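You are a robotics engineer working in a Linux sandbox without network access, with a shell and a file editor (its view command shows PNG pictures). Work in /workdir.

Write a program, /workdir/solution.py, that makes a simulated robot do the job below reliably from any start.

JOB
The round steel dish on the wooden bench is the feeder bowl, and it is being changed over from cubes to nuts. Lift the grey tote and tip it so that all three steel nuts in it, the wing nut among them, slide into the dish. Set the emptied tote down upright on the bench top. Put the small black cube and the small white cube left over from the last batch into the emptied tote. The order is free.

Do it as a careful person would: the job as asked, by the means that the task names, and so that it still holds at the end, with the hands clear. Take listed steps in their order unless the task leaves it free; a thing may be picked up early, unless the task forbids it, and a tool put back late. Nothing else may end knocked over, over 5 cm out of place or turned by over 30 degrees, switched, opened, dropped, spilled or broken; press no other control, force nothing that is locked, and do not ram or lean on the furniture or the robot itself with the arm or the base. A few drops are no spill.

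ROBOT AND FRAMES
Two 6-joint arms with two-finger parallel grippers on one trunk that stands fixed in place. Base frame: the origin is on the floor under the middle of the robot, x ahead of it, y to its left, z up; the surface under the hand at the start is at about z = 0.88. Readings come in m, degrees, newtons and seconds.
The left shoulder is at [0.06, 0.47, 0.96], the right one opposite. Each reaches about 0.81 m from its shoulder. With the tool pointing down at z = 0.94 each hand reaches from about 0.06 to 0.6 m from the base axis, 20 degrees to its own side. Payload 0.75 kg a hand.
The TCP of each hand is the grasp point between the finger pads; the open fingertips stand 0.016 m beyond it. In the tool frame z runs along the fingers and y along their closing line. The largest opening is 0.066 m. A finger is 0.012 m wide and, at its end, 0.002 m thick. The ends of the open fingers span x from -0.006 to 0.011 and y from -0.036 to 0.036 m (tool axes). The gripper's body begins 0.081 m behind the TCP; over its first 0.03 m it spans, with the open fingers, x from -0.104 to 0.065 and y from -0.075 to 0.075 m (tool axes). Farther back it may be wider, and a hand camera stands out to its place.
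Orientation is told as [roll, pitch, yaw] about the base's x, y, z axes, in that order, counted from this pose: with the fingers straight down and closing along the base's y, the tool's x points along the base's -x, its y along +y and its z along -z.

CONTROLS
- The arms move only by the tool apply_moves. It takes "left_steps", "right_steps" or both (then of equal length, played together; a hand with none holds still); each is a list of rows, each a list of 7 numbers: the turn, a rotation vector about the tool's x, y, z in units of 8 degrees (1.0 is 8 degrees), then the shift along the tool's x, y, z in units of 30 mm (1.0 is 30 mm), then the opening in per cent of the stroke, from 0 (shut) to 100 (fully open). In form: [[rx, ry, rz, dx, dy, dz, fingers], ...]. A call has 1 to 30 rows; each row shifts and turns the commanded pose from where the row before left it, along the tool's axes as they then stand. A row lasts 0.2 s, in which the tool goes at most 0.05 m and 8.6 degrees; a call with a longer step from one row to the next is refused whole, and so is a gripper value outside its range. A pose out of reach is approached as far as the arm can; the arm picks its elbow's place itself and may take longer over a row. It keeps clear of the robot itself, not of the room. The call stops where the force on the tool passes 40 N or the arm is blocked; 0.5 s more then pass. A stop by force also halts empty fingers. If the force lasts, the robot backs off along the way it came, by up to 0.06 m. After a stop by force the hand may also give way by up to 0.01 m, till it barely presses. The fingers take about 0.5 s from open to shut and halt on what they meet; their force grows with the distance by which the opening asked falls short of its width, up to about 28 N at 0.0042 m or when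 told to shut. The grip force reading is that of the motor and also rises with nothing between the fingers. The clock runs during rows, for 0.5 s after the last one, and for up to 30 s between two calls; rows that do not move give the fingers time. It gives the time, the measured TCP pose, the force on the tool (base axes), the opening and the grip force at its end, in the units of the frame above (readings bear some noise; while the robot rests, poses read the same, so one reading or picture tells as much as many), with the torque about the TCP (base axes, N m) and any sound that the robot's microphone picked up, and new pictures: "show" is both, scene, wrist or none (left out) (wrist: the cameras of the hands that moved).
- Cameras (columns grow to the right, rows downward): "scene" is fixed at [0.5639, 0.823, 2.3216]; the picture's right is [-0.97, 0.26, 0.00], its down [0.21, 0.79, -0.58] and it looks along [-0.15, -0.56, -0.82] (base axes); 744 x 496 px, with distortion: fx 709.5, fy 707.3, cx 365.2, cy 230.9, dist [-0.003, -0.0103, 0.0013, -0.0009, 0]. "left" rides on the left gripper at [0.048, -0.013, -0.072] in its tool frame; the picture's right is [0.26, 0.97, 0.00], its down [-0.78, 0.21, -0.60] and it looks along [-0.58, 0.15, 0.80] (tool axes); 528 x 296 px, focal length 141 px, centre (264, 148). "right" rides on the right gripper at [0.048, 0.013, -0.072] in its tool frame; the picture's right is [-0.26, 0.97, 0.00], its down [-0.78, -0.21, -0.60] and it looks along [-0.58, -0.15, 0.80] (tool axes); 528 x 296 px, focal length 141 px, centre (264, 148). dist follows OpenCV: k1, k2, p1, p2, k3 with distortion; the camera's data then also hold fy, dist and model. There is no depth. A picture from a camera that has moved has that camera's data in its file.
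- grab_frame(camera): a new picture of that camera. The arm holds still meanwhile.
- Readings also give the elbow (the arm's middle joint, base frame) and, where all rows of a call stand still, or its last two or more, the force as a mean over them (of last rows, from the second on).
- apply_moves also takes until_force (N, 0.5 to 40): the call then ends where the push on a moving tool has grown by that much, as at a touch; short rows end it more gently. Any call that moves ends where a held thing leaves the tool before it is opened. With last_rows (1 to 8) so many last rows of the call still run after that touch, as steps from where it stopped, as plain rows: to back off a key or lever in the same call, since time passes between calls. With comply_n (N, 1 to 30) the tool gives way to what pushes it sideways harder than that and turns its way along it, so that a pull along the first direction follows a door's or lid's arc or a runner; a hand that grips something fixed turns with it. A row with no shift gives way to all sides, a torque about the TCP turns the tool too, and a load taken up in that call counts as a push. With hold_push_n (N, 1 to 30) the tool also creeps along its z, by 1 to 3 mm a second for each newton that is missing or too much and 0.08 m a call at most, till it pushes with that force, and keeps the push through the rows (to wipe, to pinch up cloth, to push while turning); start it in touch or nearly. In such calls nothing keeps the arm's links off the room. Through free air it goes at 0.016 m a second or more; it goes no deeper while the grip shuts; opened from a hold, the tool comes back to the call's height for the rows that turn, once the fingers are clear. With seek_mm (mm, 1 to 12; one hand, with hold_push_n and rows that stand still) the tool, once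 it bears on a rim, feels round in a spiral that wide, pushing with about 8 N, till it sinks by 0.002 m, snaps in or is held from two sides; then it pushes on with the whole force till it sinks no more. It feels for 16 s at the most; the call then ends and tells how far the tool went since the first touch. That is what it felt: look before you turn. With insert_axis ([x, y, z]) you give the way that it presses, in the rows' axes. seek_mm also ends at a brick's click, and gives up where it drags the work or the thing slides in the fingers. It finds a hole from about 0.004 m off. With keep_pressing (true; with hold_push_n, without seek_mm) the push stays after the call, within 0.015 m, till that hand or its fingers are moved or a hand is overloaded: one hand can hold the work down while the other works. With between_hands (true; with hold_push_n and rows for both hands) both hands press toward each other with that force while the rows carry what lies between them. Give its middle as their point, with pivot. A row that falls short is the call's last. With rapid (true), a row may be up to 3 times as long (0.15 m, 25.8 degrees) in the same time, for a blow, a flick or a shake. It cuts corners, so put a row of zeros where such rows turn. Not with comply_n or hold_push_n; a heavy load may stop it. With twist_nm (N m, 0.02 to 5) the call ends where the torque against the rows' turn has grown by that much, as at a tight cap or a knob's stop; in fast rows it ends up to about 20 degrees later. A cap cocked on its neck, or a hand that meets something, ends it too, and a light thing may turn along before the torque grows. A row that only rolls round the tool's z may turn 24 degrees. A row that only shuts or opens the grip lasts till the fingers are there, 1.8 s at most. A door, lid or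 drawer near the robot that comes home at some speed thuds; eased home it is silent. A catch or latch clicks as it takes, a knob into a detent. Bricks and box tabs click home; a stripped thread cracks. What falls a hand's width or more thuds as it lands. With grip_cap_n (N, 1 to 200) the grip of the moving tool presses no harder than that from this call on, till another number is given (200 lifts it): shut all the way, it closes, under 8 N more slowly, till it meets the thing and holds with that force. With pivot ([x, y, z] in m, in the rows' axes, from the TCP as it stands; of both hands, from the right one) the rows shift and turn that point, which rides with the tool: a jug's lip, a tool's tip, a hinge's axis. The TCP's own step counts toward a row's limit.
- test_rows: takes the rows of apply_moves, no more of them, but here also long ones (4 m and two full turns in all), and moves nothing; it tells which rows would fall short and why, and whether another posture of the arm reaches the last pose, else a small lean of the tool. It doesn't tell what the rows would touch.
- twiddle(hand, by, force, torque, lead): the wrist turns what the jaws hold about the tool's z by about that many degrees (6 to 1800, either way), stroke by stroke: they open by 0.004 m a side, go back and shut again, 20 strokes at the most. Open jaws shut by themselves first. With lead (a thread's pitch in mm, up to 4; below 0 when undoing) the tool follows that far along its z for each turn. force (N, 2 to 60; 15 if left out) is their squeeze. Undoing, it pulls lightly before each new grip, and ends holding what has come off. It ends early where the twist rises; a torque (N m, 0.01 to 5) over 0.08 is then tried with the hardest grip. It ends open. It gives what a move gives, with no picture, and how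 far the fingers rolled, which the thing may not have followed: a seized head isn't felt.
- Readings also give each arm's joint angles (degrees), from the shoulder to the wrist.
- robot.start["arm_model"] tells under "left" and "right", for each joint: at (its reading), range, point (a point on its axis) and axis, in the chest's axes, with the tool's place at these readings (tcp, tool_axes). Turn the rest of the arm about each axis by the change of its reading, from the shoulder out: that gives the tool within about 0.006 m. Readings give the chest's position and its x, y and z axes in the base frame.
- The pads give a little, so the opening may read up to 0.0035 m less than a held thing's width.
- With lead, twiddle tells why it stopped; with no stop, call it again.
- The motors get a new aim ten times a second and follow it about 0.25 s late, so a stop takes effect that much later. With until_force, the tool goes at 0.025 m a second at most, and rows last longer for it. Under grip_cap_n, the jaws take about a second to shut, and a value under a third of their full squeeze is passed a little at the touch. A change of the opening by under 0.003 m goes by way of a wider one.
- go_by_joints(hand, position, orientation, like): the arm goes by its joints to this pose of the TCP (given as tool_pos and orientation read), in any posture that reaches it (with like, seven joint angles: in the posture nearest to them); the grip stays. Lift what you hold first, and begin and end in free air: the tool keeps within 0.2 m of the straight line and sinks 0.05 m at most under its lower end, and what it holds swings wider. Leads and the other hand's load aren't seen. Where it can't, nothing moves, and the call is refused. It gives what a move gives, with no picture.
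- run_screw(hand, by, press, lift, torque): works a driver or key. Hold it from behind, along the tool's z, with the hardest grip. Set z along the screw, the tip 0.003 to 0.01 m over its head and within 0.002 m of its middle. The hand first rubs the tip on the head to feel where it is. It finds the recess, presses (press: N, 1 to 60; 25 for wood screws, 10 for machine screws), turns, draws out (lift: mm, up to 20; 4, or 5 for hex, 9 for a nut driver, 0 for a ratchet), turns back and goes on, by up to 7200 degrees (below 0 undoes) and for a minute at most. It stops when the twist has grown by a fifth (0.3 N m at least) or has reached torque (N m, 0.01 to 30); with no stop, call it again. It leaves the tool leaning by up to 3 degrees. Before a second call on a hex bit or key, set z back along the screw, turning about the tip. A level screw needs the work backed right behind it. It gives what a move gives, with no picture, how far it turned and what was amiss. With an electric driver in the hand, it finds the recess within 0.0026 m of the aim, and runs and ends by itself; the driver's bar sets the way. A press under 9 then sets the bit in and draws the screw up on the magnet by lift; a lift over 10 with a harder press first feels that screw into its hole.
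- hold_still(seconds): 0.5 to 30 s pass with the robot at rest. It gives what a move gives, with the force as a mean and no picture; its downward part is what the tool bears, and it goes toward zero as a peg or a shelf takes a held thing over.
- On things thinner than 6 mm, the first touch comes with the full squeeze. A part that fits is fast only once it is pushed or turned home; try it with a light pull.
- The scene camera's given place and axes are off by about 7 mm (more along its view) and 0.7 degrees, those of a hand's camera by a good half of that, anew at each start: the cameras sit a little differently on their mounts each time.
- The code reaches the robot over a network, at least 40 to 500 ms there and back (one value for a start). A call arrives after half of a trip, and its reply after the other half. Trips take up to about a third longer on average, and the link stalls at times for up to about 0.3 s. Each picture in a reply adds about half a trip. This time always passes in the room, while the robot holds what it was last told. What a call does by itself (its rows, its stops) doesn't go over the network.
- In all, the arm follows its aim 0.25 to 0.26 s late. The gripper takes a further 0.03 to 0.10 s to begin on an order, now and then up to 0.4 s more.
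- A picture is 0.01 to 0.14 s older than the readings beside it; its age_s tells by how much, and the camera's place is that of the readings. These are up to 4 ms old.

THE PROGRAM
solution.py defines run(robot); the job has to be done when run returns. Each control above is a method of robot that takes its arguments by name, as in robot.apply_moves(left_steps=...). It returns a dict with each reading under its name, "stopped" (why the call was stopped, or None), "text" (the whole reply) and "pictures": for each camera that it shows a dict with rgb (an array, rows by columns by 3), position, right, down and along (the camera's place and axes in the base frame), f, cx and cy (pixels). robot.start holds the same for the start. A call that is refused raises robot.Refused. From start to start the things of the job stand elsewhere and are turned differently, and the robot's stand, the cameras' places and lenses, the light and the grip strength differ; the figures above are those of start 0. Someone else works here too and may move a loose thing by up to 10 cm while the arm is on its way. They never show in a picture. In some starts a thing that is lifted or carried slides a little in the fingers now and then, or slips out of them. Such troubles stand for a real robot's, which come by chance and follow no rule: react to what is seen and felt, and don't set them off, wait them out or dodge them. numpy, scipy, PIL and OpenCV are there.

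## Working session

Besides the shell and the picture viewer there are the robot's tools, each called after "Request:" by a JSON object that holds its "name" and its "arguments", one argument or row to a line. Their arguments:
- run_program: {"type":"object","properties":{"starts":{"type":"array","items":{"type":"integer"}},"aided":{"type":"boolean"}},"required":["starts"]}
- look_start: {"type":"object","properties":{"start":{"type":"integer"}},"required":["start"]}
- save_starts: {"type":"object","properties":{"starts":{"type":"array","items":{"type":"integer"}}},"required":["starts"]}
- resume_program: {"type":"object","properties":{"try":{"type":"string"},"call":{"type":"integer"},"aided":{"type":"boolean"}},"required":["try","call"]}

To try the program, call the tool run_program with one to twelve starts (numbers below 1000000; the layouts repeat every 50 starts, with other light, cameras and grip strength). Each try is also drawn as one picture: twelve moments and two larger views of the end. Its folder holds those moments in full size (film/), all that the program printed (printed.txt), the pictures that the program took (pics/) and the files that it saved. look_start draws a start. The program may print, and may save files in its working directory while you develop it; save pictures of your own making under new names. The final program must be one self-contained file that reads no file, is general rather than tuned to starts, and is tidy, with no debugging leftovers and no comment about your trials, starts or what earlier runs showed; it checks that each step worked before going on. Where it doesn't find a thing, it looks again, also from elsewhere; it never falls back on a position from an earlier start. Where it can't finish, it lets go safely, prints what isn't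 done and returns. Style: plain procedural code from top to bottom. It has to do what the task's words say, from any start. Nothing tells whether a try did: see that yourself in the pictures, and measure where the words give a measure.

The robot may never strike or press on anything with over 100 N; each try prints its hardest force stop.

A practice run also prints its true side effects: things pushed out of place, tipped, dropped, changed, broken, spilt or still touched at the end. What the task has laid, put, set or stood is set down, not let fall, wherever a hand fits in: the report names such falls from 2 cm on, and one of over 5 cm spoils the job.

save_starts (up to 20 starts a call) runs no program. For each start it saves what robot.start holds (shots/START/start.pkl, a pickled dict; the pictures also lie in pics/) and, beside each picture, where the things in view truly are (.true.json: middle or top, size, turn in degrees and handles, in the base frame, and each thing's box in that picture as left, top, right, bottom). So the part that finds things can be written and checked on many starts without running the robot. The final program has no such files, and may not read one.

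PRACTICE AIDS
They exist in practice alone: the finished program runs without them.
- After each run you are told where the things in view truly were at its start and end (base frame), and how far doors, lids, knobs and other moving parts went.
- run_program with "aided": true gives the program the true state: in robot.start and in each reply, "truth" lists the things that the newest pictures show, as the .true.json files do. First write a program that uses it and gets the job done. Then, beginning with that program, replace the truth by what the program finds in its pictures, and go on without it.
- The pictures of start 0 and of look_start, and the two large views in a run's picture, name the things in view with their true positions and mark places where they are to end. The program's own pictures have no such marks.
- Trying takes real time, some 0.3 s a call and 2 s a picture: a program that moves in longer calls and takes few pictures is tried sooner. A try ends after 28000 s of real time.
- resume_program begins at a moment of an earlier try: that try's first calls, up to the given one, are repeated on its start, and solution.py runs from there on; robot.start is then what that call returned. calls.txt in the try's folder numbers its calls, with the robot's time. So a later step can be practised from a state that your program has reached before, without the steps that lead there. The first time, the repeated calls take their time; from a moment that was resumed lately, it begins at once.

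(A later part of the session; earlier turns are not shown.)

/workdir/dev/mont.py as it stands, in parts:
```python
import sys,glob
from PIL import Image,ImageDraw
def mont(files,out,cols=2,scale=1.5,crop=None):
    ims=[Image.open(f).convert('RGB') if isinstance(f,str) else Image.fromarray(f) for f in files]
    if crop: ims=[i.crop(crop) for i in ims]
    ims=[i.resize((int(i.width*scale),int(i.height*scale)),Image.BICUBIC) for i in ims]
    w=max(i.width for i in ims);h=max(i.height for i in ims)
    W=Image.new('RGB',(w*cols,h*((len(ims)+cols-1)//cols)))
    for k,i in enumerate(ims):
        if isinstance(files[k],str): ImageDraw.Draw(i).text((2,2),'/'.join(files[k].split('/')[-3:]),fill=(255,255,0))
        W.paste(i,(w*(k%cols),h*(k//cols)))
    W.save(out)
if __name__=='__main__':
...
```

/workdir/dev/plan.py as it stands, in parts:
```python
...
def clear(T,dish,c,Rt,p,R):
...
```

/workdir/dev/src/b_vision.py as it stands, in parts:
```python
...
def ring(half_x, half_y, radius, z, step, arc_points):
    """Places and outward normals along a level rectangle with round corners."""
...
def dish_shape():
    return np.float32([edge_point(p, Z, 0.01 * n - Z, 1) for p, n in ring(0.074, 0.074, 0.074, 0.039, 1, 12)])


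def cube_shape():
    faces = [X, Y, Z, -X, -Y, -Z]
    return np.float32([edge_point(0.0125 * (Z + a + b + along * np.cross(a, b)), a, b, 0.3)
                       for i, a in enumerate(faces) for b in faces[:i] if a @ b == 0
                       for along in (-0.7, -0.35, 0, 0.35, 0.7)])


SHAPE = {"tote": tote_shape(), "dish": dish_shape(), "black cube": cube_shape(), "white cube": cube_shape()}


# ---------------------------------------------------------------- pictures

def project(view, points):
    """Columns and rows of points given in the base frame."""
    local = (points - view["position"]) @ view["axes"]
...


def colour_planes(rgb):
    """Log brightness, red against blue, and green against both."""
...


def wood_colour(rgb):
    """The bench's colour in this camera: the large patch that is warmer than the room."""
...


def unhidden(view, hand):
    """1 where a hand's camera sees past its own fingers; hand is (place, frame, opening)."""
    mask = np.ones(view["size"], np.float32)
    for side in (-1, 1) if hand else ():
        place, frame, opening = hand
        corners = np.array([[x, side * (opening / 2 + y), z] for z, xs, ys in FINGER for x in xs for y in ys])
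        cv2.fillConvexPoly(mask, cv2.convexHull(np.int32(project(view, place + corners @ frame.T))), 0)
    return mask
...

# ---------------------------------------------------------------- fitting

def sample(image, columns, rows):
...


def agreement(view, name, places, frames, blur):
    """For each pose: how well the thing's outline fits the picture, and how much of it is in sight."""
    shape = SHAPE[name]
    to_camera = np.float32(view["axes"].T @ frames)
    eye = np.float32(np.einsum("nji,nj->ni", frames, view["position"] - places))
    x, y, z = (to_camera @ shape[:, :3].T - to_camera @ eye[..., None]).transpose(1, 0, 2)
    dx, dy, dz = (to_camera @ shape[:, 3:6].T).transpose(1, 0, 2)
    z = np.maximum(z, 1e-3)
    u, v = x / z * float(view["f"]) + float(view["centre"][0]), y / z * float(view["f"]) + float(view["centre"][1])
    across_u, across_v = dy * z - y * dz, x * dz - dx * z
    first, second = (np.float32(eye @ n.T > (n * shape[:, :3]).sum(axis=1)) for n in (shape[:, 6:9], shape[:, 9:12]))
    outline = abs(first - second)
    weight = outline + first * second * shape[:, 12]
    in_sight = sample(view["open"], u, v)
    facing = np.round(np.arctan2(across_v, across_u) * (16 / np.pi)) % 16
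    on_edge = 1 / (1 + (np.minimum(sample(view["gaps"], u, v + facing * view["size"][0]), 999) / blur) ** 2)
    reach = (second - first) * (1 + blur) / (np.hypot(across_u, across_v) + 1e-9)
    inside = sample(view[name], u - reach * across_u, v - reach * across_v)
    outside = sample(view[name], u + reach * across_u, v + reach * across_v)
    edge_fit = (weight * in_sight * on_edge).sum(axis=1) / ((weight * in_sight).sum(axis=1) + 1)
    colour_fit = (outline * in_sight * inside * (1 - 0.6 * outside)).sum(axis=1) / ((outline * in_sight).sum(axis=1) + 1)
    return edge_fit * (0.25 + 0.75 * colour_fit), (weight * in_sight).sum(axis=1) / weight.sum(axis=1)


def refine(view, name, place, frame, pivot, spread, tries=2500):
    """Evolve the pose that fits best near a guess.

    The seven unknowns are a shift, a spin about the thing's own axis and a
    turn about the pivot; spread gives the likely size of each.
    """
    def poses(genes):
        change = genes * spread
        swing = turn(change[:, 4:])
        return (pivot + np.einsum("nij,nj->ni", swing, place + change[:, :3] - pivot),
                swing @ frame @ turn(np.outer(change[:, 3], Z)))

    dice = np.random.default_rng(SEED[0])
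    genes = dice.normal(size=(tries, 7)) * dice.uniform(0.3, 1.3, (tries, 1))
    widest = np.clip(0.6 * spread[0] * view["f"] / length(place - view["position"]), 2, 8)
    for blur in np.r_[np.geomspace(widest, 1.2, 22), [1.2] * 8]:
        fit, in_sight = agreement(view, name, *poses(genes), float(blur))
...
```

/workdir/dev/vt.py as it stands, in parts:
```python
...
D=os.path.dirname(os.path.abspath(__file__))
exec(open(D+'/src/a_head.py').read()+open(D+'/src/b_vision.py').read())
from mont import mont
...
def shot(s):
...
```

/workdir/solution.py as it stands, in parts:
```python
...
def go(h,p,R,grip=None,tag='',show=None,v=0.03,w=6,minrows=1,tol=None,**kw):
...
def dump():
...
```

View /tmp/a.png

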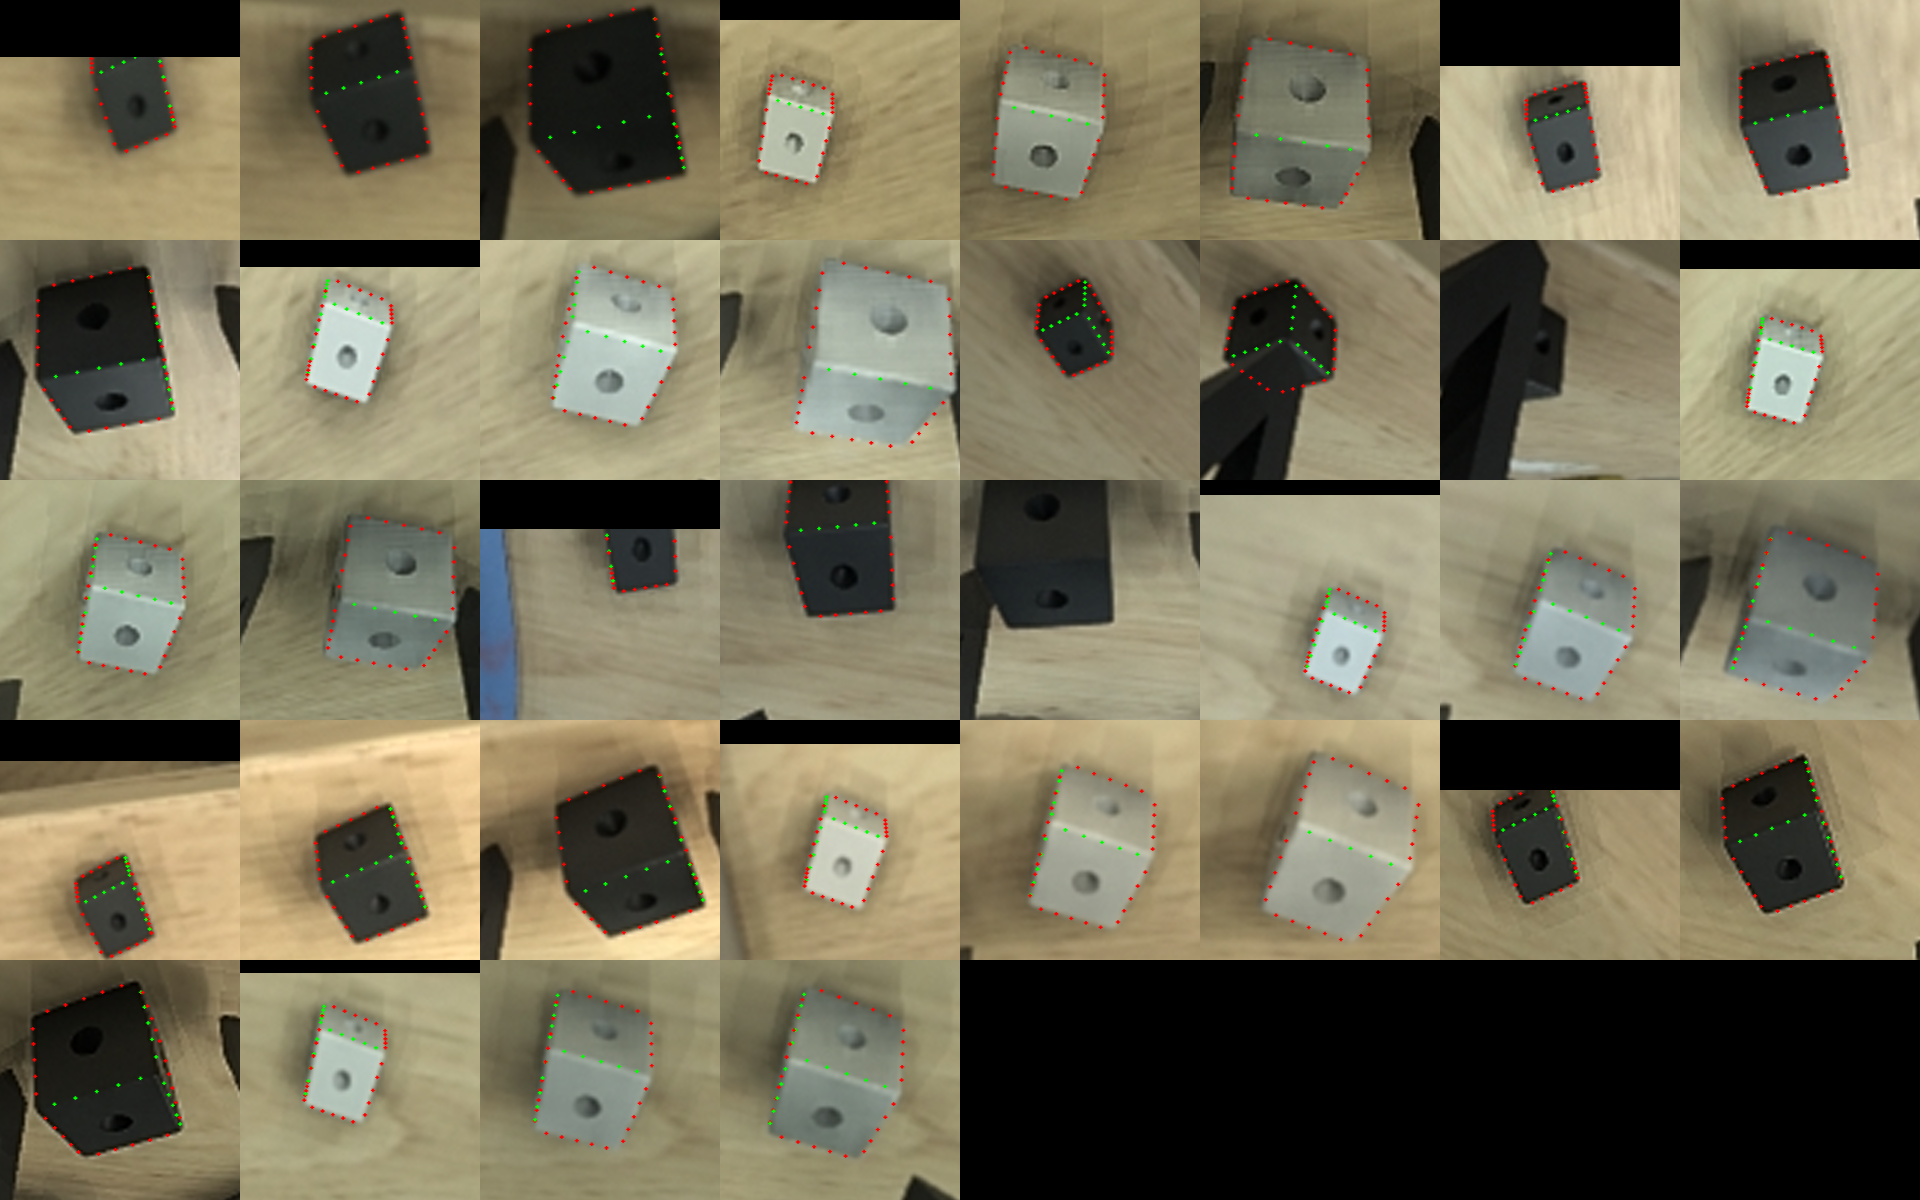

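```bash
cd /workdir/dev; python3 - <<'E'
from vt import *
Q=[]
for s in range(50):
    r,T=shot(s);Q.append(np.r_[r['left_tool_pos'],r['right_tool_pos'],r['right_joint angles'],r['chest position']])
print(np.min(Q,0));print(np.max(Q,0))
E
cat > src/a_head.py <<'E'
"""Tip the nuts from the tote into the dish, set the tote down and put both cubes in it.

Things are found by fitting their outlines to the pictures. The right hand
carries the tote by its near wall and pours over one corner, while the left
hand's camera watches that corner and the dish. A pose is a pair of a place
and a frame (a rotation matrix); angles are in degrees.
"""
import cv2
import numpy as np
from scipy.spatial.transform import Rotation

X, Y, Z = np.eye(3)
DOWN = np.diag([-1.0, 1.0, -1.0])
BENCH = 0.88
WORK_AREA = np.array([0.2, -0.5]), np.array([0.72, 0.46])
CUBES = ("black cube", "white cube")

# The things, each measured from the middle of its foot.
TOTE_HALF, TOTE_HEIGHT, TOTE_FLOOR, TOTE_FLANGE = np.array([0.1, 0.15]), 0.12, 0.004, 0.013
TOTE_GRIP = np.array([-0.09, 0.0, 0.08])
TOTE_LIP = np.array([0.087, 0.137, 0.12])
DISH_RADIUS, DISH_HEIGHT = 0.074, 0.039
CUBE_HALF = 0.0125

# The robot.
SIDE = {"left": 1, "right": -1}
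UPPER_ARM, FOREARM, HAND = np.array([0.06, 0, 0.3]), 0.3, 0.2
JOINTS_LOW = np.array([-170, -60, 30, -170, 10, -170])
JOINTS_HIGH = np.array([170, 67, 168, 170, 123, 170])
FAST, EASY, SLOW = 1.0, 0.55, 0.3
TRAVEL_HEIGHT = BENCH + 0.19
GOOD_WIDTH = {"tote": (0.002, 0.0105), "black cube": (0.017, 0.037), "white cube": (0.017, 0.037)}

STATE = {}
THINGS = {}


class Setback(Exception):
    """A step did not work out and has to be made safe and begun again."""


# ---------------------------------------------------------------- geometry

def turn(vector):
    """Rotation matrix of a rotation vector."""
    return Rotation.from_rotvec(np.radians(vector)).as_matrix()


def turn_vector(frame):
    return np.degrees(Rotation.from_matrix(frame).as_rotvec())


def heading(vector):
    return np.degrees(np.arctan2(vector[1], vector[0]))


def length(vector):
    return np.linalg.norm(vector, axis=-1)


def ramp(value, zero, one):
    return np.clip((value - zero) / (one - zero), 0, 1)


def pointing(yaw, lean):
    """The frame of a hand that leans from straight down toward a compass direction."""
    return turn(yaw * Z) @ turn(-lean * Y) @ DOWN


def tipped(direction, tilt, skew):
    """The frame of the tote tipped toward a compass direction, skewed so that one corner is lowest."""
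    return turn(direction * Z) @ turn(tilt * Y) @ turn(-skew * Z)


def righting(frame):
    """The small turn that would stand a frame upright."""
    return turn(np.degrees(np.cross(frame[:, 2], Z)))
E
python3 - <<'E'
s=open('src/b_vision.py').read()
a=s.index('def unhidden');b=s.index('# ---------------------------------------------------------------- fitting')
s=s[:a]+'''def past_fingers(view, place, frame, opening):
    """1 where a hand's camera sees past its own fingers."""
    sections = ((0.016, (-0.008, 0.013), (-0.002, 0.006)), (-0.035, (-0.025, 0.018), (0.001, 0.042)),
                (-0.065, (-0.04, 0.015), (0.003, 0.055)))
    mask = np.ones(view["size"], np.float32)
    for side in (-1, 1):
        corners = np.array([[x, side * (opening / 2 + y), z] for z, xs, ys in sections for x in xs for y in ys])
        cv2.fillConvexPoly(mask, cv2.convexHull(np.int32(project(view, place + corners @ frame.T))), 0)
    return mask


def edge_distances(rgb, wooden):
    """Distance to the nearest edge for each of 16 edge directions, stacked one below the other."""
    rgb = np.float32(rgb)
    level = cv2.GaussianBlur(rgb.mean(axis=2), (0, 0), 5) + 25
    planes = cv2.GaussianBlur(rgb, (0, 0), 0.9) @ np.float32([[0.33, 0.8], [0.33, 0], [0.33, -0.8]])
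    slopes = (cv2.Sobel(planes, cv2.CV_32F, 1, 0) + 1j * cv2.Sobel(planes, cv2.CV_32F, 0, 1)) / 8
    grain = cv2.erode(np.float32(wooden), np.ones((5, 5)))
    slope = np.sqrt((slopes ** 2).sum(axis=2)) / level * (1 - 0.6 * grain)
    edges = cv2.Canny(np.int16(4000 * slope.real), np.int16(4000 * slope.imag), 60, 120, L2gradient=True) > 0
    facing = np.angle(slope) / np.pi * 16
    alike = [edges & (abs((facing - k + 8) % 16 - 8) < 1.7) for k in range(16)]
    return np.vstack([np.minimum(cv2.distanceTransform(np.uint8(~mask), cv2.DIST_L2, 5), 999) for mask in alike])


def make_view(picture, wood, fingers=None):
    """Prepare a picture for fitting: where each thing's colour is, and where the edges are."""
    rgb, f, cx, cy = (picture[key] for key in ("rgb", "f", "cx", "cy"))
    if "dist" in picture:
        lens, ideal = (np.array([[f, 0, cx], [0, fy, cy], [0, 0, 1]]) for fy in (picture["fy"], f))
        rgb = cv2.undistort(rgb, lens, np.array(picture["dist"], float), None, ideal)
    view = {"position": np.array(picture["position"]), "f": float(f), "centre": (float(cx), float(cy)),
            "axes": np.column_stack([picture[key] for key in ("right", "down", "along")]),
            "size": rgb.shape[:2], "sway": 3 if fingers else 1}
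    view["open"] = past_fingers(view, *fingers) if fingers else np.ones(view["size"], np.float32)
    planes = colour_planes(rgb) - wood
    light, cool, green = planes[..., 0], planes[..., 1] / -0.33, planes[..., 2]
    wooden = (abs(cool) < 0.25) & (abs(green) < 0.05) & (light > -0.7)
    if wooden.mean() > 0.01:
        light = light - float(np.percentile(light[wooden], 65))
    plain = ramp(cool, 2.0, 1.6) * ramp(abs(green), 0.2, 0.12)
    grey = plain * ramp(cool + 0.6 * np.maximum(0, -0.3 - light), 0.2, 0.5)
    view["light"] = light
    view["tote"] = grey * ramp(light, -1.7, -1.3) * ramp(light, 0.5, 0.25)
    view["dish"] = grey * ramp(light, -1.4, -1.0)
    view["black cube"] = plain * ramp(cool, -0.5, 0) * ramp(light, -0.5, -0.85)
    view["white cube"] = grey * ramp(light, -0.55, -0.3)
    view["edges"] = edge_distances(rgb, wooden)
    return view


'''+s[b:]
s=s.replace('0.074, 0.074, 0.074, 0.039, 1, 12)])','DISH_RADIUS, DISH_RADIUS, DISH_RADIUS, DISH_HEIGHT, 1, 12)])').replace('0.0125 * (Z','CUBE_HALF * (Z').replace('1) for p, n in ring(DISH','1)\n                       for p, n in ring(DISH')
a=s.index('def agreement')
s=s[:a]+'''def agreement(view, name, places, frames, blur):
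    """For each pose: how well the thing's outline fits the picture, and how much of it is in sight."""
    shape = SHAPE[name]
    to_camera = np.float32(view["axes"].T @ frames)
    eye = np.float32(np.einsum("nji,nj->ni", frames, view["position"] - places))
    x, y, z = (to_camera @ shape[:, :3].T - to_camera @ eye[..., None]).transpose(1, 0, 2)
    dx, dy, dz = (to_camera @ shape[:, 3:6].T).transpose(1, 0, 2)
    scale = view["f"] / np.maximum(z, 1e-3)
    u, v = x * scale + view["centre"][0], y * scale + view["centre"][1]
    across_u, across_v = dy * z - y * dz, x * dz - dx * z
    first, second = (np.float32(eye @ n.T > (n * shape[:, :3]).sum(axis=1)) for n in (shape[:, 6:9], shape[:, 9:12]))
    in_sight = sample(view["open"], u, v)
    weight = abs(first - second) + first * second * shape[:, 12]
    shown, outline = weight * in_sight, abs(first - second) * in_sight

    facing = np.round(np.arctan2(across_v, across_u) * (16 / np.pi)) % 16
    on_edge = 1 / (1 + (sample(view["edges"], u, v + facing * view["size"][0]) / blur) ** 2)
    edge_fit = (shown * on_edge).sum(axis=1) / (shown.sum(axis=1) + 1)

    step = (second - first) * (1 + blur) / (np.hypot(across_u, across_v) + 1e-9)
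    inside = sample(view[name], u - step * across_u, v - step * across_v)
    outside = sample(view[name], u + step * across_u, v + step * across_v)
    colour_fit = (outline * inside * (1 - 0.6 * outside)).sum(axis=1) / (outline.sum(axis=1) + 1)
    return edge_fit * (0.25 + 0.75 * colour_fit), shown.sum(axis=1) / (weight.sum(axis=1) + 1e-6)


def refine(view, name, pose, pivot, spread, tries):
    """Evolve the pose that fits best near a guess; gives the pose and its merit, from 0 to 1.

    The seven unknowns are a shift, a spin about the thing's own axis and a
    turn about the pivot; spread holds the likely size of each.
    """
    dice = np.random.default_rng(0)
    genes = dice.normal(size=(tries, 7)) * dice.uniform(0.3, 1.3, (tries, 1))
    widest = np.clip(0.6 * spread[0] * view["f"] / length(pose[0] - view["position"]), 2, 8)
    for blur in np.r_[np.geomspace(widest, 1.2, 22), [1.2] * 6]:
        change = genes * spread
        swing = turn(change[:, 4:])
        places = pivot + np.einsum("nij,nj->ni", swing, pose[0] + change[:, :3] - pivot)
        frames = swing @ pose[1] @ turn(np.outer(change[:, 3], Z))
        fit, in_sight = agreement(view, name, places, frames, float(blur))
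        merit = fit * ramp(in_sight, 0, ENOUGH_IN_SIGHT[name])
        order = np.argsort(0.004 * (genes ** 2).sum(axis=1) - merit * in_sight ** 0.25)[:50]
        a, b, c = genes[dice.choice(order, (3, 250))]
        genes = np.vstack([genes[order], a + 0.6 * (b - c) + dice.normal(size=a.shape) * 0.01 * blur])
    return (places[order[0]], frames[order[0]]), merit[order[0]]


def search(view, name, low, high, yaws):
    """The best match, and its merit, for a thing that stands upright within a patch of the bench."""
    step = {"tote": 0.018, "dish": 0.008}.get(name, 0.005)
    columns, rows = np.meshgrid(np.arange(low[0], high[0], step), np.arange(low[1], high[1], step))
    grid = np.column_stack([columns.ravel(), rows.ravel(), np.full(rows.size, BENCH)])
    blur = float(np.clip(0.5 * step * view["f"] / np.median(length(grid - view["position"])), 1.5, 7))
    scores = np.zeros((len(yaws), len(grid)))
    for i, yaw in enumerate(yaws):
        fit, in_sight = agreement(view, name, grid, np.tile(turn(yaw * Z), (len(grid), 1, 1)), blur)
        scores[i] = fit * ramp(in_sight, 0, ENOUGH_IN_SIGHT[name])
    spread = [step, step, 0.004 * view["sway"], 6 if name == "tote" else 20, view["sway"], view["sway"], 0]
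    matches = []
    while len(matches) < 3 and (not matches or scores.max() > 0.1):
        i, j = np.unravel_index(scores.argmax(), scores.shape)
        scores[:, length(grid - grid[j]) < 0.03] = 0
        matches.append(refine(view, name, (grid[j], turn(yaws[i] * Z)), grid[j], spread, 600))
    return max(matches, key=lambda match: match[1])


def spot(view, name, guess=None, radius=0.05):
    """The pose of a thing on the bench, near a guess or anywhere in the work area, or None."""
    low, high = (guess[0] - radius, guess[0] + radius) if guess else WORK_AREA
    near_yaw = heading(guess[1][:, 0]) if guess else 0
    if name == "tote":
        yaws = near_yaw + np.arange(-16, 17, 8) if guess else np.arange(-90, 90, 10)
    else:
        yaws = [0] if name == "dish" else [0, 22, 45, 67]
    (place, frame), merit = search(view, name, low, high, yaws)
    if merit < LEAST_MERIT[name] or (guess and length((place - guess[0])[:2]) > 1.2 * radius):
        return None
    period = 180 if name == "tote" else 90
    return place, frame @ turn(period * np.round((near_yaw - heading(frame[:, 0])) / period) * Z)
'''
s=s.replace('''"white cube": cube_shape()}
''','''"white cube": cube_shape()}
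ENOUGH_IN_SIGHT = {"tote": 0.4, "dish": 0.6, "black cube": 0.75, "white cube": 0.75}
LEAST_MERIT = {"tote": 0.38, "dish": 0.42, "black cube": 0.5, "white cube": 0.5}
''')
open('src/b_vision.py','w').write(s)
E
cat > src/c_motion.py <<'E'


# ---------------------------------------------------------------- arms

def shoulder(hand):
    return np.array([0.06, 0.47 * SIDE[hand], 0.96])


def joints_for(hand, place, frame):
    """The six joint angles of a pose; out of reach, those of the stretched arm."""
    wrist = place - HAND * frame[:, 2] - shoulder(hand)
    upper, crook = length(UPPER_ARM), np.arctan2(UPPER_ARM[0], UPPER_ARM[2])
    bend = np.arccos(np.clip((wrist @ wrist - upper ** 2 - FOREARM ** 2) / (2 * upper * FOREARM), -1, 1))
    lean = np.arctan2(length(wrist[:2]), wrist[2]) - np.arctan2(FOREARM * np.sin(bend), upper + FOREARM * np.cos(bend))
    forearm = turn(heading(wrist) * Z) @ turn(np.degrees(lean + bend) * Y)
    return np.r_[heading(wrist), np.degrees([lean - crook, bend + crook]),
                 Rotation.from_matrix(forearm.T @ frame).as_euler("ZYZ", degrees=True)]


def pose_for(hand, joints):
    upper = turn(joints[0] * Z) @ turn(joints[1] * Y)
    forearm = upper @ turn(joints[2] * Y)
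    frame = forearm @ Rotation.from_euler("ZYZ", joints[3:], degrees=True).as_matrix()
    return shoulder(hand) + upper @ UPPER_ARM + FOREARM * forearm[:, 2] + HAND * frame[:, 2], frame


def slack(hand, place, frame):
    """How many degrees the joint nearest to its limit has to spare in a pose."""
    joints = joints_for(hand, place, frame)
    return min((joints - JOINTS_LOW).min(), (JOINTS_HIGH - joints).min())


def tool_pose(hand):
    reply = STATE["reply"]
    frame = Rotation.from_euler("xyz", reply[hand + "_orientation"], degrees=True).as_matrix() @ DOWN
    return np.array(reply[hand + "_tool_pos"]), frame


def grip_width(hand):
    return STATE["reply"][hand + "_grip_width"]


def play(hand, poses):
    """Send one row for each pose and check the load; tells whether all rows were played."""
    arm, rows = STATE[hand], []
    for place, frame in poses:
        last_place, last_frame = arm["command"]
        rows.append(np.r_[turn_vector(last_frame.T @ frame) / 8, last_frame.T @ (place - last_place) / 0.03,
                          arm["opening"]].tolist())
        arm["command"] = place, frame
    STATE["reply"] = reply = STATE["robot"].apply_moves(**{hand + "_steps": rows})
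    cut_short = bool(reply["stopped"]) or "out of reach" in reply["text"]
    if cut_short:
        arm["command"] = tool_pose(hand)
    if arm["firm"] and not GOOD_WIDTH[arm["load"]][0] < grip_width(hand) < GOOD_WIDTH[arm["load"]][1]:
        arm["firm"] = False
        raise Setback(f"the {arm['load']} slipped")
    return not cut_short


def glide(hand, place, frame, pace):
    """Lead the command to a pose, with all joints turning evenly and without dipping on the way."""
    arm = STATE[hand]
    start = joints_for(hand, *arm["command"])
    end = np.clip(joints_for(hand, place, frame), JOINTS_LOW - 2, JOINTS_HIGH + 2)
    probes = [pose_for(hand, joints) for joints in np.linspace(start, end, 9)]
    rows = 8 * max(max(length(b[0] - a[0]) / 0.045, length(turn_vector(a[1].T @ b[1])) / 7.8)
                   for a, b in zip(probes, probes[1:]))
    rows = int(max(rows, abs(end - start).max() / 9) / pace) + 1
    path = []
    for share in np.arange(1, rows + 1) / rows:
        point, facing = pose_for(hand, start + share * (end - start))
        point[2] = max(point[2], (1 - share) * probes[0][0][2] + share * probes[-1][0][2])
        path.append((point, facing))
    batch = 6 if arm["firm"] and arm["load"] == "tote" else 30
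    return all(play(hand, path[i:i + batch]) for i in range(0, rows, batch))


def move(hand, place, frame, pace=FAST, within=None):
    """Bring a hand to a pose. The soft joints trail, so the command leads by what they lacked before."""
    arm, place = STATE[hand], np.array(place, float)
    if slack(hand, place, frame) < 0:
        raise Setback(f"the {hand} hand can't reach {np.round(place, 2)}")
    if length(place - tool_pose(hand)[0]) > 0.06:
        arm["lead"], arm["twist"] = (0.014 if arm["load"] == "tote" else 0.004) * Z, np.zeros(3)
    halt = None
    for _ in range(5):
        arrived = glide(hand, place + arm["lead"], turn(arm["twist"]) @ frame, pace)
        here, facing = tool_pose(hand)
        if not arrived:
            if halt is not None and length(here - halt) < 0.01:
                break
            halt, pace = here, min(pace, EASY)
            continue
        arm["lead"] = np.clip(arm["command"][0] - here, [-0.015, -0.015, -0.012], [0.015, 0.015, 0.045])
        arm["twist"] = np.clip(turn_vector(arm["command"][1] @ facing.T), -4, 4)
        if within is None or length(place - here) < within:
            return
    if length(place - here) > 0.02:
        raise Setback(f"the {hand} arm is blocked")


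def set_fingers(hand, opening):
    arm = STATE[hand]
    arm["opening"] = opening
    if opening:
        arm["load"], arm["firm"] = None, False
    play(hand, [arm["command"]] * 3)


def rise(hand):
    """Take a hand straight up until it is above the things on the bench."""
    place, frame = tool_pose(hand)
    if place[2] < TRAVEL_HEIGHT - 0.02:
        place[2] = TRAVEL_HEIGHT + 0.015
        for _ in range(3):
            if glide(hand, place, frame, FAST):
                break


def travel(hand, place, frame, pace=FAST):
    """Go to a pose by a way that leads over the things on the bench."""
    rise(hand)
    if place[2] < TRAVEL_HEIGHT - 0.01:
        move(hand, [place[0], place[1], TRAVEL_HEIGHT], frame, pace)
    move(hand, place, frame, pace)


def park(hand):
    place = np.array([0.11, 0.21 * SIDE[hand], 1.1])
    if length(tool_pose(hand)[0] - place) > 0.04:
        travel(hand, place, pointing(-78 * SIDE[hand], 0))


# ---------------------------------------------------------------- looking

def take_view(camera):
    picture = STATE["robot"].grab_frame(camera=camera)["pictures"][camera]
    fingers = (*tool_pose(camera), grip_width(camera)) if camera in SIDE else None
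    return make_view(picture, STATE["wood"][camera], fingers)


def note(view, names):
    """Put on the map those of the named things that a view shows; gives the names of the rest."""
    missing = []
    for name in names:
        pose = spot(view, name)
        if pose:
            THINGS[name] = np.r_[pose[0][:2], BENCH], turn(heading(pose[1][:, 0]) * Z)
        else:
            missing.append(name)
    return missing


def align(view):
    """Correct the pose of a hand's camera so that it sees the tote where the map has it."""
    seen = spot(view, "tote", THINGS["tote"])
    if not seen:
        return view
    error = THINGS["tote"][1] @ seen[1].T
    return dict(view, position=THINGS["tote"][0] + error @ (view["position"] - seen[0]), axes=error @ view["axes"])


def locate(names, from_close=()):
    """Find things in the scene picture; look with the hands for those not seen, or wanted from close by."""
    for hand in SIDE:
        park(hand)
    missing = note(take_view("scene"), [name for name in names if name not in from_close]) + list(from_close)
    for hand in ("left", "right") if missing == ["white cube"] else ("right", "left"):
        for x, y, z, yaw, lean in ((0.26, 0.29, 1.14, 10, 8), (0.39, 0.27, 1.14, 10, 22), (0.48, 0.2, 1.09, 35, 25)):
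            if missing:
                travel(hand, [x, y * SIDE[hand], z], pointing(-yaw * SIDE[hand], lean))
                view = take_view(hand)
                missing = note(view if "tote" in missing else align(view), missing)
        park(hand)
    if missing:
        raise Setback("can't find the " + " or the ".join(missing))


def aim(hand, name, seen, place, frame):
    """The command for a hand pose that is given relative to a thing which this hand's camera has just seen."""
    here = tool_pose(hand)[0]
    error = THINGS[name][1] @ seen[1].T if name == "tote" else righting(seen[1])
    return here + error @ (seen[0] + seen[1] @ place - here), seen[1] @ frame


def close_in(hand, name, place, frame, stand_offs):
    """Bring a hand to a pose relative to a thing in stages, looking at the thing anew before each."""
    guess = THINGS[name]
    goal = guess[0] + guess[1] @ (place + stand_offs[0]), guess[1] @ frame
    travel(hand, *goal)
    for stand_off, radius in zip([*stand_offs[1:], np.zeros(3)], (0.06, 0.025, 0.02)):
        seen = spot(take_view(hand), name, guess, radius)
        if not seen:
            raise Setback(f"the {name} is not where it was")
        goal = aim(hand, name, seen, place + stand_off, frame)
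        guess = goal[0] - seen[1] @ (place + stand_off), seen[1]
        move(hand, *goal, EASY, within=0.008 if stand_off.any() else 0.003)


# ---------------------------------------------------------------- room to move

def box_points(low, high):
    spans = [np.linspace(a, b, int(abs(b - a) / 0.012) + 2) for a, b in zip(low, high)]
    return np.stack(np.meshgrid(*spans), -1).reshape(-1, 3)


def hand_points(opening):
    """Points that fill the gripper, in its own axes."""
    half = opening / 100 * 0.033
    boxes = [([-0.112, -0.023, -0.14], [-0.04, 0.023, -0.085]), ([0.03, -0.026, -0.11], [0.066, 0.026, -0.068]),
             ([-0.04, -0.055, -0.14], [0.035, 0.055, -0.08]), ([-0.035, -0.035, -0.22], [0.035, 0.035, -0.14])]
    for side in (-1, 1):
        boxes += [([-0.008, side * half, -0.02], [0.012, side * (half + 0.008), 0.016]),
                  ([-0.02, side * half, -0.045], [0.016, side * (half + 0.024), -0.02]),
                  ([-0.035, side * half, -0.11], [0.02, side * (half + 0.043), -0.045])]
    return np.vstack([box_points(low, high) for low, high in boxes])


def clearance(points):
    """The least distance of some points from the walls of the tote and the dish, and from the work area's bounds."""
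    beyond = (abs((points - THINGS["tote"][0]) @ THINGS["tote"][1])[:, :2] - TOTE_HALF).max(axis=1)
    radial = length((points - THINGS["dish"][0])[:, :2]) - DISH_RADIUS
    gaps = [(WORK_AREA[1][0] - points[:, 0]).min(), (points[:, 1] - WORK_AREA[0][1] + 0.1).min()]
    for outside, height in ((beyond, TOTE_HEIGHT), (radial, DISH_HEIGHT)):
        sideways = np.maximum(np.maximum(outside, -TOTE_FLANGE - outside), 0)
        gaps.append(np.hypot(sideways, np.maximum(points[:, 2] - BENCH - height, 0)).min())
    return min(gaps)


def ease(hand, points, place, frame, stand_off):
    """How much room a hand has at a pose and on the way in: up to 1.4, and 0 or less where there is none."""
    before = place - stand_off * frame[:, 2]
    spare = min(slack(hand, point, frame) for point in (place, before, np.maximum(before, [-9, -9, TRAVEL_HEIGHT])))
    if spare < 5:
        return -1
    room = min(clearance(place + points @ frame.T), clearance((place + before) / 2 + points @ frame.T))
    scores = ramp(spare, 0, 30), ramp(room, 0, 0.035)
    return min(scores) * (1 + 0.4 * max(scores))
E
cat > src/d_job.py <<'E'


# ---------------------------------------------------------------- the tote

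TOTE_HOLD = pointing(90, 24)
DROOP = turn(-8 * Y)


def stretch(place, frame):
    """How nearly the right arm is stretched with the hand at a tote's grip: 0 at ease, 1 at the end of its reach."""
    return max(0, (72 - joints_for("right", place + frame @ TOTE_GRIP, frame @ TOTE_HOLD)[2]) / 32)


def free_place():
    """Where to stand the tote: near where it stood, clear of the other things and in easy reach."""
    home, frame = THINGS["tote"]
    best = None
    for shift in box_points([-0.08, -0.08, 0], [0.03, 0.08, 0])[::2]:
        cost = (length(shift) / 0.06) ** 2 + 3 * stretch(home + shift, frame) ** 2
        for name, (place, _) in THINGS.items():
            if name != "tote":
                gap = (abs((place - home - shift) @ frame)[:2] - TOTE_HALF).max()
                cost += 3 * np.exp(-(gap - (DISH_RADIUS if name == "dish" else 0.025)) / 0.015)
        if best is None or cost < best[0]:
            best = cost, home + shift
    return best[1], frame


def hand_for_tote(place, frame):
    """The right hand's pose that brings the held tote to a pose."""
    return place + frame @ TOTE_GRIP + STATE["hold offset"], frame @ STATE["hold frame"]


def held_tote():
    """The pose of the held tote, going by the right hand's readings."""
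    place, facing = tool_pose("right")
    frame = facing @ STATE["hold frame"].T
    return place - STATE["hold offset"] - frame @ TOTE_GRIP, frame


def see_held_tote(view):
    """Measure how the tote lies in the hand, as this camera has it; tells whether it was made out."""
    guess = held_tote()
    pivot = guess[0] + guess[1] @ TOTE_GRIP
    matches = [refine(view, "tote", guess, pivot, size * np.array([0.02, 0.02, 0.02, 0, 7, 7, 7]), tries)
               for size, tries in ((0.4, 600), (1, 6000))]
    (place, frame), merit = max(matches, key=lambda match: match[1])
    if merit < 0.33:
        return False
    here, facing = tool_pose("right")
    STATE["hold offset"], STATE["hold frame"] = here - place - frame @ TOTE_GRIP, frame.T @ facing
    return True


def take_tote():
    """Grip the near long wall at its middle and lift; a tote too far off is first drawn nearer."""
    place, frame = THINGS["tote"]
    too_far = stretch(place, frame) > 1.2
    grip = TOTE_GRIP - too_far * 0.08 * Y
    close_in("right", "tote", grip, TOTE_HOLD, [np.array([0, -0.1, 0.13]), np.array([0, -0.04, 0.09])])
    set_fingers("right", 0)
    if not 0.002 < grip_width("right") < 0.017:
        raise Setback("the fingers missed the tote's wall")
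    here, facing = tool_pose("right")
    STATE["right"]["load"], STATE["trail"] = "tote", []
    STATE["taken at"] = here, facing
    STATE["hold offset"], STATE["hold frame"] = here - place - frame @ TOTE_GRIP, DROOP @ frame.T @ facing
    if too_far:
        raise Setback("the tote has to be drawn nearer")
    nearer = -0.05 * min(stretch(place, frame), 1) * frame[:, 0]
    level = frame @ STATE["hold frame"]
    move("right", here + nearer + 0.03 * Z, level, SLOW, within=0.012)
    STATE["right"]["firm"] = True
    move("right", here + nearer + [-0.01, -0.02, 0.11], level, SLOW, within=0.02)


def carry(place, frame, pace=EASY):
    """Move the hand that holds the tote, and remember the way back."""
    STATE["trail"].append(tool_pose("right"))
    move("right", place, frame, pace)


def pouring_pose(dish, direction, tilt, height):
    """The right hand's pose that holds the tote's lip at a height over the dish's rim, short of its middle."""
    frame = tipped(direction, tilt, 21)
    lip = dish + (DISH_HEIGHT + height) * Z - 0.022 * turn(direction * Z) @ X
    return hand_for_tote(lip - frame @ TOTE_LIP, frame)


def watch_dish(bearing):
    """Hold the left hand's camera low over the bench, looking at the dish along a compass direction."""
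    frame = pointing(bearing, 73)
    places = [THINGS["dish"][0] + 0.17 * Z - distance * turn(bearing * Z) @ X for distance in (0.36, 0.4, 0.45, 0.5)]
    travel("left", max(places, key=lambda place: min(slack("left", place, frame), 22)), frame)


def see_pour(dish):
    """Look with the left hand at the held tote and the dish; gives the place of the dish, or None."""
    view = take_view("left")
    if not see_held_tote(view):
        return None
    seen = spot(view, "dish", (dish, np.eye(3)), 0.04) or spot(view, "dish", (dish, np.eye(3)), 0.13)
    return seen and seen[0] + DISH_HEIGHT * (seen[1][:, 2] - Z)


def tip_tote(steepest):
    """Swing the tote round, gather the nuts in one corner and let them slide over it into the dish."""
    for place, attitude, pace in (((0.35, -0.12, 1.14), (-40, 0, 0), EASY), ((0.41, -0.15, 1.17), (-90, 22, 10), EASY),
                                  ((0.44, -0.16, 1.22), (-98, 58, 22), SLOW), ((0.45, -0.16, 1.23), (-98, 70, 42), SLOW)):
        carry(place, tipped(*attitude) @ STATE["hold frame"], pace)
    dish = THINGS["dish"][0]
    direction = heading(dish - shoulder("right")) - 134
    move("right", *pouring_pose(dish + [-0.03, 0.02, 0], direction, 80, 0.11), EASY, within=0.02)
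    STATE["trail"].append(tool_pose("right"))
    for bearing in (-82, -97, -72):
        watch_dish(bearing)
        seen = see_pour(dish)
        if seen is not None:
            break
    else:
        raise Setback("can't see the tote over the dish")

    stages = [(82, 0.075), (93, 0.042), (101, 0.03)] + [(tilt, 0.02) for tilt in np.linspace(108, steepest, 5)]
    stage, dish = 0, seen
    for _ in range(3 * len(stages)):
        tilt, height = stages[stage]
        direction = heading(dish - shoulder("right")) - 134
        move("right", *pouring_pose(dish, direction, tilt, height), SLOW if tilt < 100 else SLOW / 2, within=0.007)
        if stage == len(stages) - 1:
            STATE["robot"].hold_still(seconds=1)
            move("right", *pouring_pose(dish, direction, 115, 0.06), EASY)
            return
        seen = see_pour(dish)
        if seen is not None and (tilt < 100 or length(seen - dish) > 0.02):
            dish = seen
        miss = length(pouring_pose(dish, direction, tilt, height)[0] - tool_pose("right")[0])
        if miss < 0.015:
            stage += 1
        elif miss > 0.04:
            stage = 0
    raise Setback("the tote won't stay over the dish")


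def set_tote_down():
    """Bring the tote back the way it came, stand it on a free place and let go."""
    park("left")
    firm = STATE["right"]["firm"]
    while len(STATE["trail"]) > 1:
        place, frame = STATE["trail"][-1]
        move("right", place + (0 if firm else 0.03) * Z, frame, EASY)
        STATE["trail"].pop()
        if len(STATE["trail"]) == 3:
            note(take_view("scene"), CUBES)
    home, frame = THINGS["tote"]
    stand = free_place()[0]
    place, facing = STATE["taken at"][0] + stand - home, STATE["taken at"][1]
    if firm:
        STATE["hold offset"], STATE["hold frame"] = place - stand - frame @ TOTE_GRIP, DROOP @ frame.T @ facing
        move("right", *hand_for_tote(stand + 0.09 * Z, frame), EASY)
        if see_held_tote(take_view("scene")):
            level, facing = hand_for_tote(stand, frame)
            move("right", [*level[:2], place[2] + 0.035], facing, SLOW, within=0.008)
            place[:2] = level[:2]
    elif tool_pose("right")[0][2] > place[2] + 0.1:
        move("right", place + [0.04, -0.01, 0.16], facing, EASY)
        move("right", place + [0.04, 0, 0.125], facing, SLOW)
        move("right", place + 0.09 * Z, facing, SLOW)
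    move("right", place - 0.002 * Z, facing, SLOW, within=0.008)
    THINGS["tote"] = stand, frame
    set_fingers("right", 100)
    move("right", place + frame @ [0, -0.06, 0.11], facing)


def empty_tote(attempt):
    locate(("tote", "dish"))
    note(take_view("scene"), CUBES)
    take_tote()
    tip_tote(133)
    set_tote_down()
    place, frame = THINGS["tote"]
    travel("right", place + frame @ [0, -0.07, 0.22], frame @ pointing(75, 14))
    take_view("right")
    dish = THINGS["dish"][0]
    facing = pointing(heading(dish - shoulder("right")), 8)
    travel("right", dish + [0, 0, 0.01] - facing @ [0, 0, 0.15], facing)
    take_view("right")


# ---------------------------------------------------------------- the cubes

CUBE_GRIP = np.array([0, 0, 0.021])
CUBE_OPENING, RELEASE_OPENING = 80, 58


def plan_pick(name):
    """The hand, and its frame relative to the cube, that has the most room to take a cube."""
    place, frame = THINGS[name]
    points = hand_points(CUBE_OPENING)
    options = [(ease(hand, points, place + CUBE_GRIP, frame @ pointing(yaw, lean), 0.13) - 0.002 * abs(lean - 18), hand, yaw, lean)
               for hand in SIDE for yaw in (0, 90, 180, 270) for lean in (0, 10, 20, 30, 40)]
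    score, hand, yaw, lean = max(options)
    if score < -0.5:
        raise Setback(f"the {name} is out of reach")
    return hand, pointing(yaw, lean)


def plan_put(hand, name):
    """The place on the tote's floor, and the hand's frame, both relative to the tote, with the most room."""
    tote, frame = THINGS["tote"]
    points = hand_points(RELEASE_OPENING)
    others = [THINGS[other][0] for other in CUBES if other != name and other in THINGS]
    options = []
    for x in (-0.03, 0, 0.03):
        for y in (-0.07, -0.035, 0, 0.035, 0.07):
            place = tote + frame @ [x, y, 0]
            if all(length(place - other) > 0.055 for other in others):
                options += [(ease(hand, points, place + CUBE_GRIP, frame @ pointing(yaw, lean), 0.19), x, y, yaw, lean)
                            for yaw in range(0, 360, 45) for lean in (10, 20, 30)]
    score, x, y, yaw, lean = max(options)
    if score <= 0:
        raise Setback(f"the {hand} hand can't reach into the tote")
    return np.array([x, y, TOTE_FLOOR]) + CUBE_GRIP, pointing(yaw, lean)


def stow_cube(attempt, name):
    locate(("tote", "dish", name), from_close=[name] * (attempt % 2))
    hand, frame = plan_pick(name)
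    STATE[hand]["opening"] = CUBE_OPENING
    close_in(hand, name, CUBE_GRIP, frame, [-0.13 * frame[:, 2], -0.045 * frame[:, 2]])
    set_fingers(hand, 0)
    if not GOOD_WIDTH[name][0] < grip_width(hand) < GOOD_WIDTH[name][1]:
        raise Setback(f"the fingers missed the {name}")
    STATE["taken at"] = here, facing = tool_pose(hand)
    STATE[hand]["load"], STATE[hand]["firm"] = name, True
    move(hand, here - 0.05 * facing[:, 2] + 0.03 * Z, facing, EASY)
    place, frame = plan_put(hand, name)
    close_in(hand, "tote", place, frame, [-0.19 * frame[:, 2]])
    here, facing = tool_pose(hand)
    set_fingers(hand, RELEASE_OPENING)
    move(hand, here - 0.17 * facing[:, 2] + 0.02 * Z, facing, EASY)
    THINGS[name] = THINGS["tote"][0] + THINGS["tote"][1] @ (place * [1, 1, 0]), np.eye(3)
    set_fingers(hand, 100)
    take_view(hand)


# ---------------------------------------------------------------- the job

def let_go():
    """Set down whatever the hands hold, open them and take them clear of the bench."""
    for hand in SIDE:
        load = STATE[hand]["load"]
        if load == "tote" and grip_width(hand) > GOOD_WIDTH[load][0]:
            set_tote_down()
        elif load and STATE[hand]["firm"]:
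            travel(hand, *STATE["taken at"], EASY)
        if STATE[hand]["opening"] == 0:
            set_fingers(hand, RELEASE_OPENING)
        rise(hand)
        STATE[hand]["opening"] = 100
        park(hand)


def persist(step, *names):
    """Try a step until it has worked, making things safe after each setback; tells whether it did."""
    for attempt in range(5):
        try:
            let_go()
            step(attempt, *names)
            return True
        except Setback as setback:
            print(f"Setback: {setback}.")
    return False


def run(robot):
    THINGS.clear()
    STATE.clear()
    STATE.update(robot=robot, reply=robot.start)
    STATE["wood"] = {camera: wood_colour(picture["rgb"]) for camera, picture in robot.start["pictures"].items()}
    for hand in SIDE:
        STATE[hand] = {"command": tool_pose(hand), "opening": 100, "lead": np.zeros(3), "twist": np.zeros(3),
                       "load": None, "firm": False}
    if persist(empty_tote):
        for name in CUBES:
            persist(stow_cube, name)
    let_go()
E
cat > src/z_debug.py <<'E'


import pickle as _pk, time as _time, traceback as _tb, sys as _sys
np.set_printoptions(precision=3,suppress=True,linewidth=250)
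_OUT=[];_LOG=[]
def _say(*a): _OUT.append(' '.join(str(x) for x in a))
def _who():
    return '/'.join(f.name for f in _tb.extract_stack() if f.name in('locate','take_tote','tip_tote','set_tote_down','stow_cube','close_in','let_go','park','see_pour','watch_dish','check_nuts','pick_cube','put_cube','look_into'))
def _wrap(name,after):
    f=globals()[name]
    def g(*a,**k):
        try: r=f(*a,**k)
        except Setback as e:
            _say('!!SETBACK in',name,e);raise
        after(r,*a,**k);return r
    globals()[name]=g
def _amove(r,h,p,R,*a,**k):
    q=STATE['reply'];_say(f"{q['t']:.1f}",_who(),h[0],np.array(q[h+'_tool_pos']),'err',np.int32((tool_pose(h)[0]-p)*1000),'lead',np.int32(STATE[h]['lead']*1000),'F',int(length(q[h+'_ft_force'])),'w',q[h+'_grip_width'],'q',np.int32(np.delete(q[h+'_joint angles'],2)))
class _Proxy:
    def __init__(s,r): s.r=r;s.start=r.start;s.Refused=r.Refused
    def __getattr__(s,n):
        def f(**k):
            r=getattr(s.r,n)(**k)
            for l in r['text'].split('\n'):
                if any(w in l for w in('stopped','out of reach','leant','heard','left the')): _say('!!',r.get('t'),_who(),l[:150])
            d={x:y for x,y in r.items() if x not in('text','arm_model')}
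            if n=='grab_frame': d={**{x:y for x,y in STATE['reply'].items() if x!='text'},**d}
            _LOG.append((_who(),d));return r
        return f
_wrap('move',_amove)
_wrap('search',lambda r,v,n,*a:_say('    search',n,'scene' if v['sway']==1 else 'wrist',f'{r[1]:.2f}',r[0][0],np.int32(turn_vector(r[0][1]))))
_M=[0]
_wrap('refine',lambda r,*a:_M.append(r[1]))
_wrap('see_held_tote',lambda r,v:_say('    held',r,np.array(_M[-2:]),np.int32(STATE['hold offset']*1000),np.int32(turn_vector(TOTE_HOLD@STATE['hold frame'].T))))
_wrap('plan_pick',lambda r,*a:_say('    pick',r[0],r[1][:,2]))
_wrap('plan_put',lambda r,*a:_say('    put',r[0],r[1][:,2]))
_wrap('free_place',lambda r,*a:_say('    free',r[0]-THINGS['tote'][0]))
_run=run
def run(robot):
    _LOG.append(('start',robot.start))
    try: _run(_Proxy(robot))
    except Exception: _say('!!CRASH',_tb.format_exc());raise
    finally:
        _pk.dump(_LOG,open('log.pkl','wb'));open('out.txt','w').write('\n'.join(_OUT)+'\n')
E
cat > build.sh <<'E'
#!/bin/sh
cd /workdir/dev/src; if [ "$1" = final ]; then cat a_head.py b_vision.py c_motion.py d_job.py; else cat a_head.py b_vision.py c_motion.py d_job.py z_debug.py; fi > /workdir/solution.py
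E
chmod +x build.sh; ./build.sh
python3 - <<'E'
s=open('vt.py').read()
s=s.replace("exec(open(D+'/src/a_head.py').read()+open(D+'/src/b_vision.py').read())","""exec(''.join(open(D+'/src/'+f+'.py').read() for f in('a_head','b_vision','c_motion','d_job')))
_mk=make_view
def make_view(p,*a):
    v=_mk(p,*a);v['rgb']=p['rgb'];return v""")
open('vt.py','w').write(s)
E
cat > t8.py <<'E'
from vt import *
for s in range(50):
    r,T=shot(s)
    if len(T)<4: continue
    THINGS.clear()
    for n,t in T.items(): THINGS[n]=np.r_[t['centre'][:2],BENCH],turn((0 if n=='tote' else t['yaw'])*Z)
    t0=time.time();st=stretch(*THINGS['tote']);f=free_place();o=f"{s} {THINGS['tote'][0][:2]} st {st:.1f} sh {np.int32((f[0]-THINGS['tote'][0])[:2]*1000)}";THINGS['tote']=f
    for n in CUBES:
        h,F=plan_pick(n);p=THINGS[n][0]+CUBE_GRIP;R=THINGS[n][1]@F
        o+=f" | {h[0]} y{heading(-R[:,0]):.0f} l{np.degrees(np.arccos(-R[2,2])):.0f} c{clearance(p+hand_points(80)@R.T)*1000:.0f} e{ease(h,hand_points(80),p,R,.13):.1f}"
        q,F=plan_put(h,n);p=THINGS['tote'][0]+q
        o+=f" put {np.int32(q[:2]*1000)} y{heading(-F[:,0]):.0f} l{np.degrees(np.arccos(-F[2,2])):.0f} c{clearance(p+hand_points(58)@F.T)*1000:.0f} q3 {joints_for(h,p,F)[2]:.0f}"
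        THINGS[n]=p*[1,1,0]+BENCH*Z,np.eye(3)
    if s%2==0: print(o,f'{time.time()-t0:.1f}s')
E
python3 t8.py
```

```text
[  0.265   0.112   1.158   0.252  -0.471   1.158   0.    -19.3     0.     33.3    -0.2   108.9    -0.2    -0.     -0.      0.96 ]
[  0.301   0.47    1.187   0.314  -0.113   1.188  59.8    22.1     0.     90.8     0.1   125.3    59.7     0.      0.      0.96 ]
0 [0.42 0.  ] st 0.0 sh [  8 -11] | r y21 l30 c47 e1.2 put [ 0 35] y90 l30 c25 q3 60 | l y-118 l30 c22 e0.5 put [  0 -35] y-90 l30 c25 q3 52 0.2s
2 [0.42 0.  ] st 0.0 sh [  8 -22] | r y6 l30 c41 e1.4 put [ 0 35] y90 l30 c25 q3 64 | l y-75 l40 c39 e1.3 put [  0 -35] y-90 l30 c25 q3 47 0.3s
4 [0.47 0.05] st 0.7 sh [-36   0] | r y-42 l10 c37 e1.4 put [0 0] y90 l30 c25 q3 48 | l y-44 l20 c38 e1.3 put [  0 -70] y-90 l30 c25 q3 60 0.2s
6 [0.42 0.  ] st 0.0 sh [ -3 -11] | r y58 l20 c26 e1.0 put [ 0 35] y90 l30 c25 q3 63 | l y-47 l40 c14 e0.4 put [  0 -35] y-90 l30 c25 q3 56 0.2s
8 [0.42 0.  ] st 0.0 sh [  8 -22] | r y16 l30 c35 e1.3 put [ 0 35] y90 l30 c25 q3 64 | l y-113 l40 c24 e0.9 put [  0 -35] y-90 l30 c25 q3 47 0.2sTraceback (most recent call last):
  File "/workdir/dev/t8.py", line 11, in <module>
    q,F=plan_put(h,n);p=THINGS['tote'][0]+q
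        ~~~~~~~~^^^^^
  File "<string>", line 750, in plan_put
vt.Setback: the left hand can't reach into the tote
```

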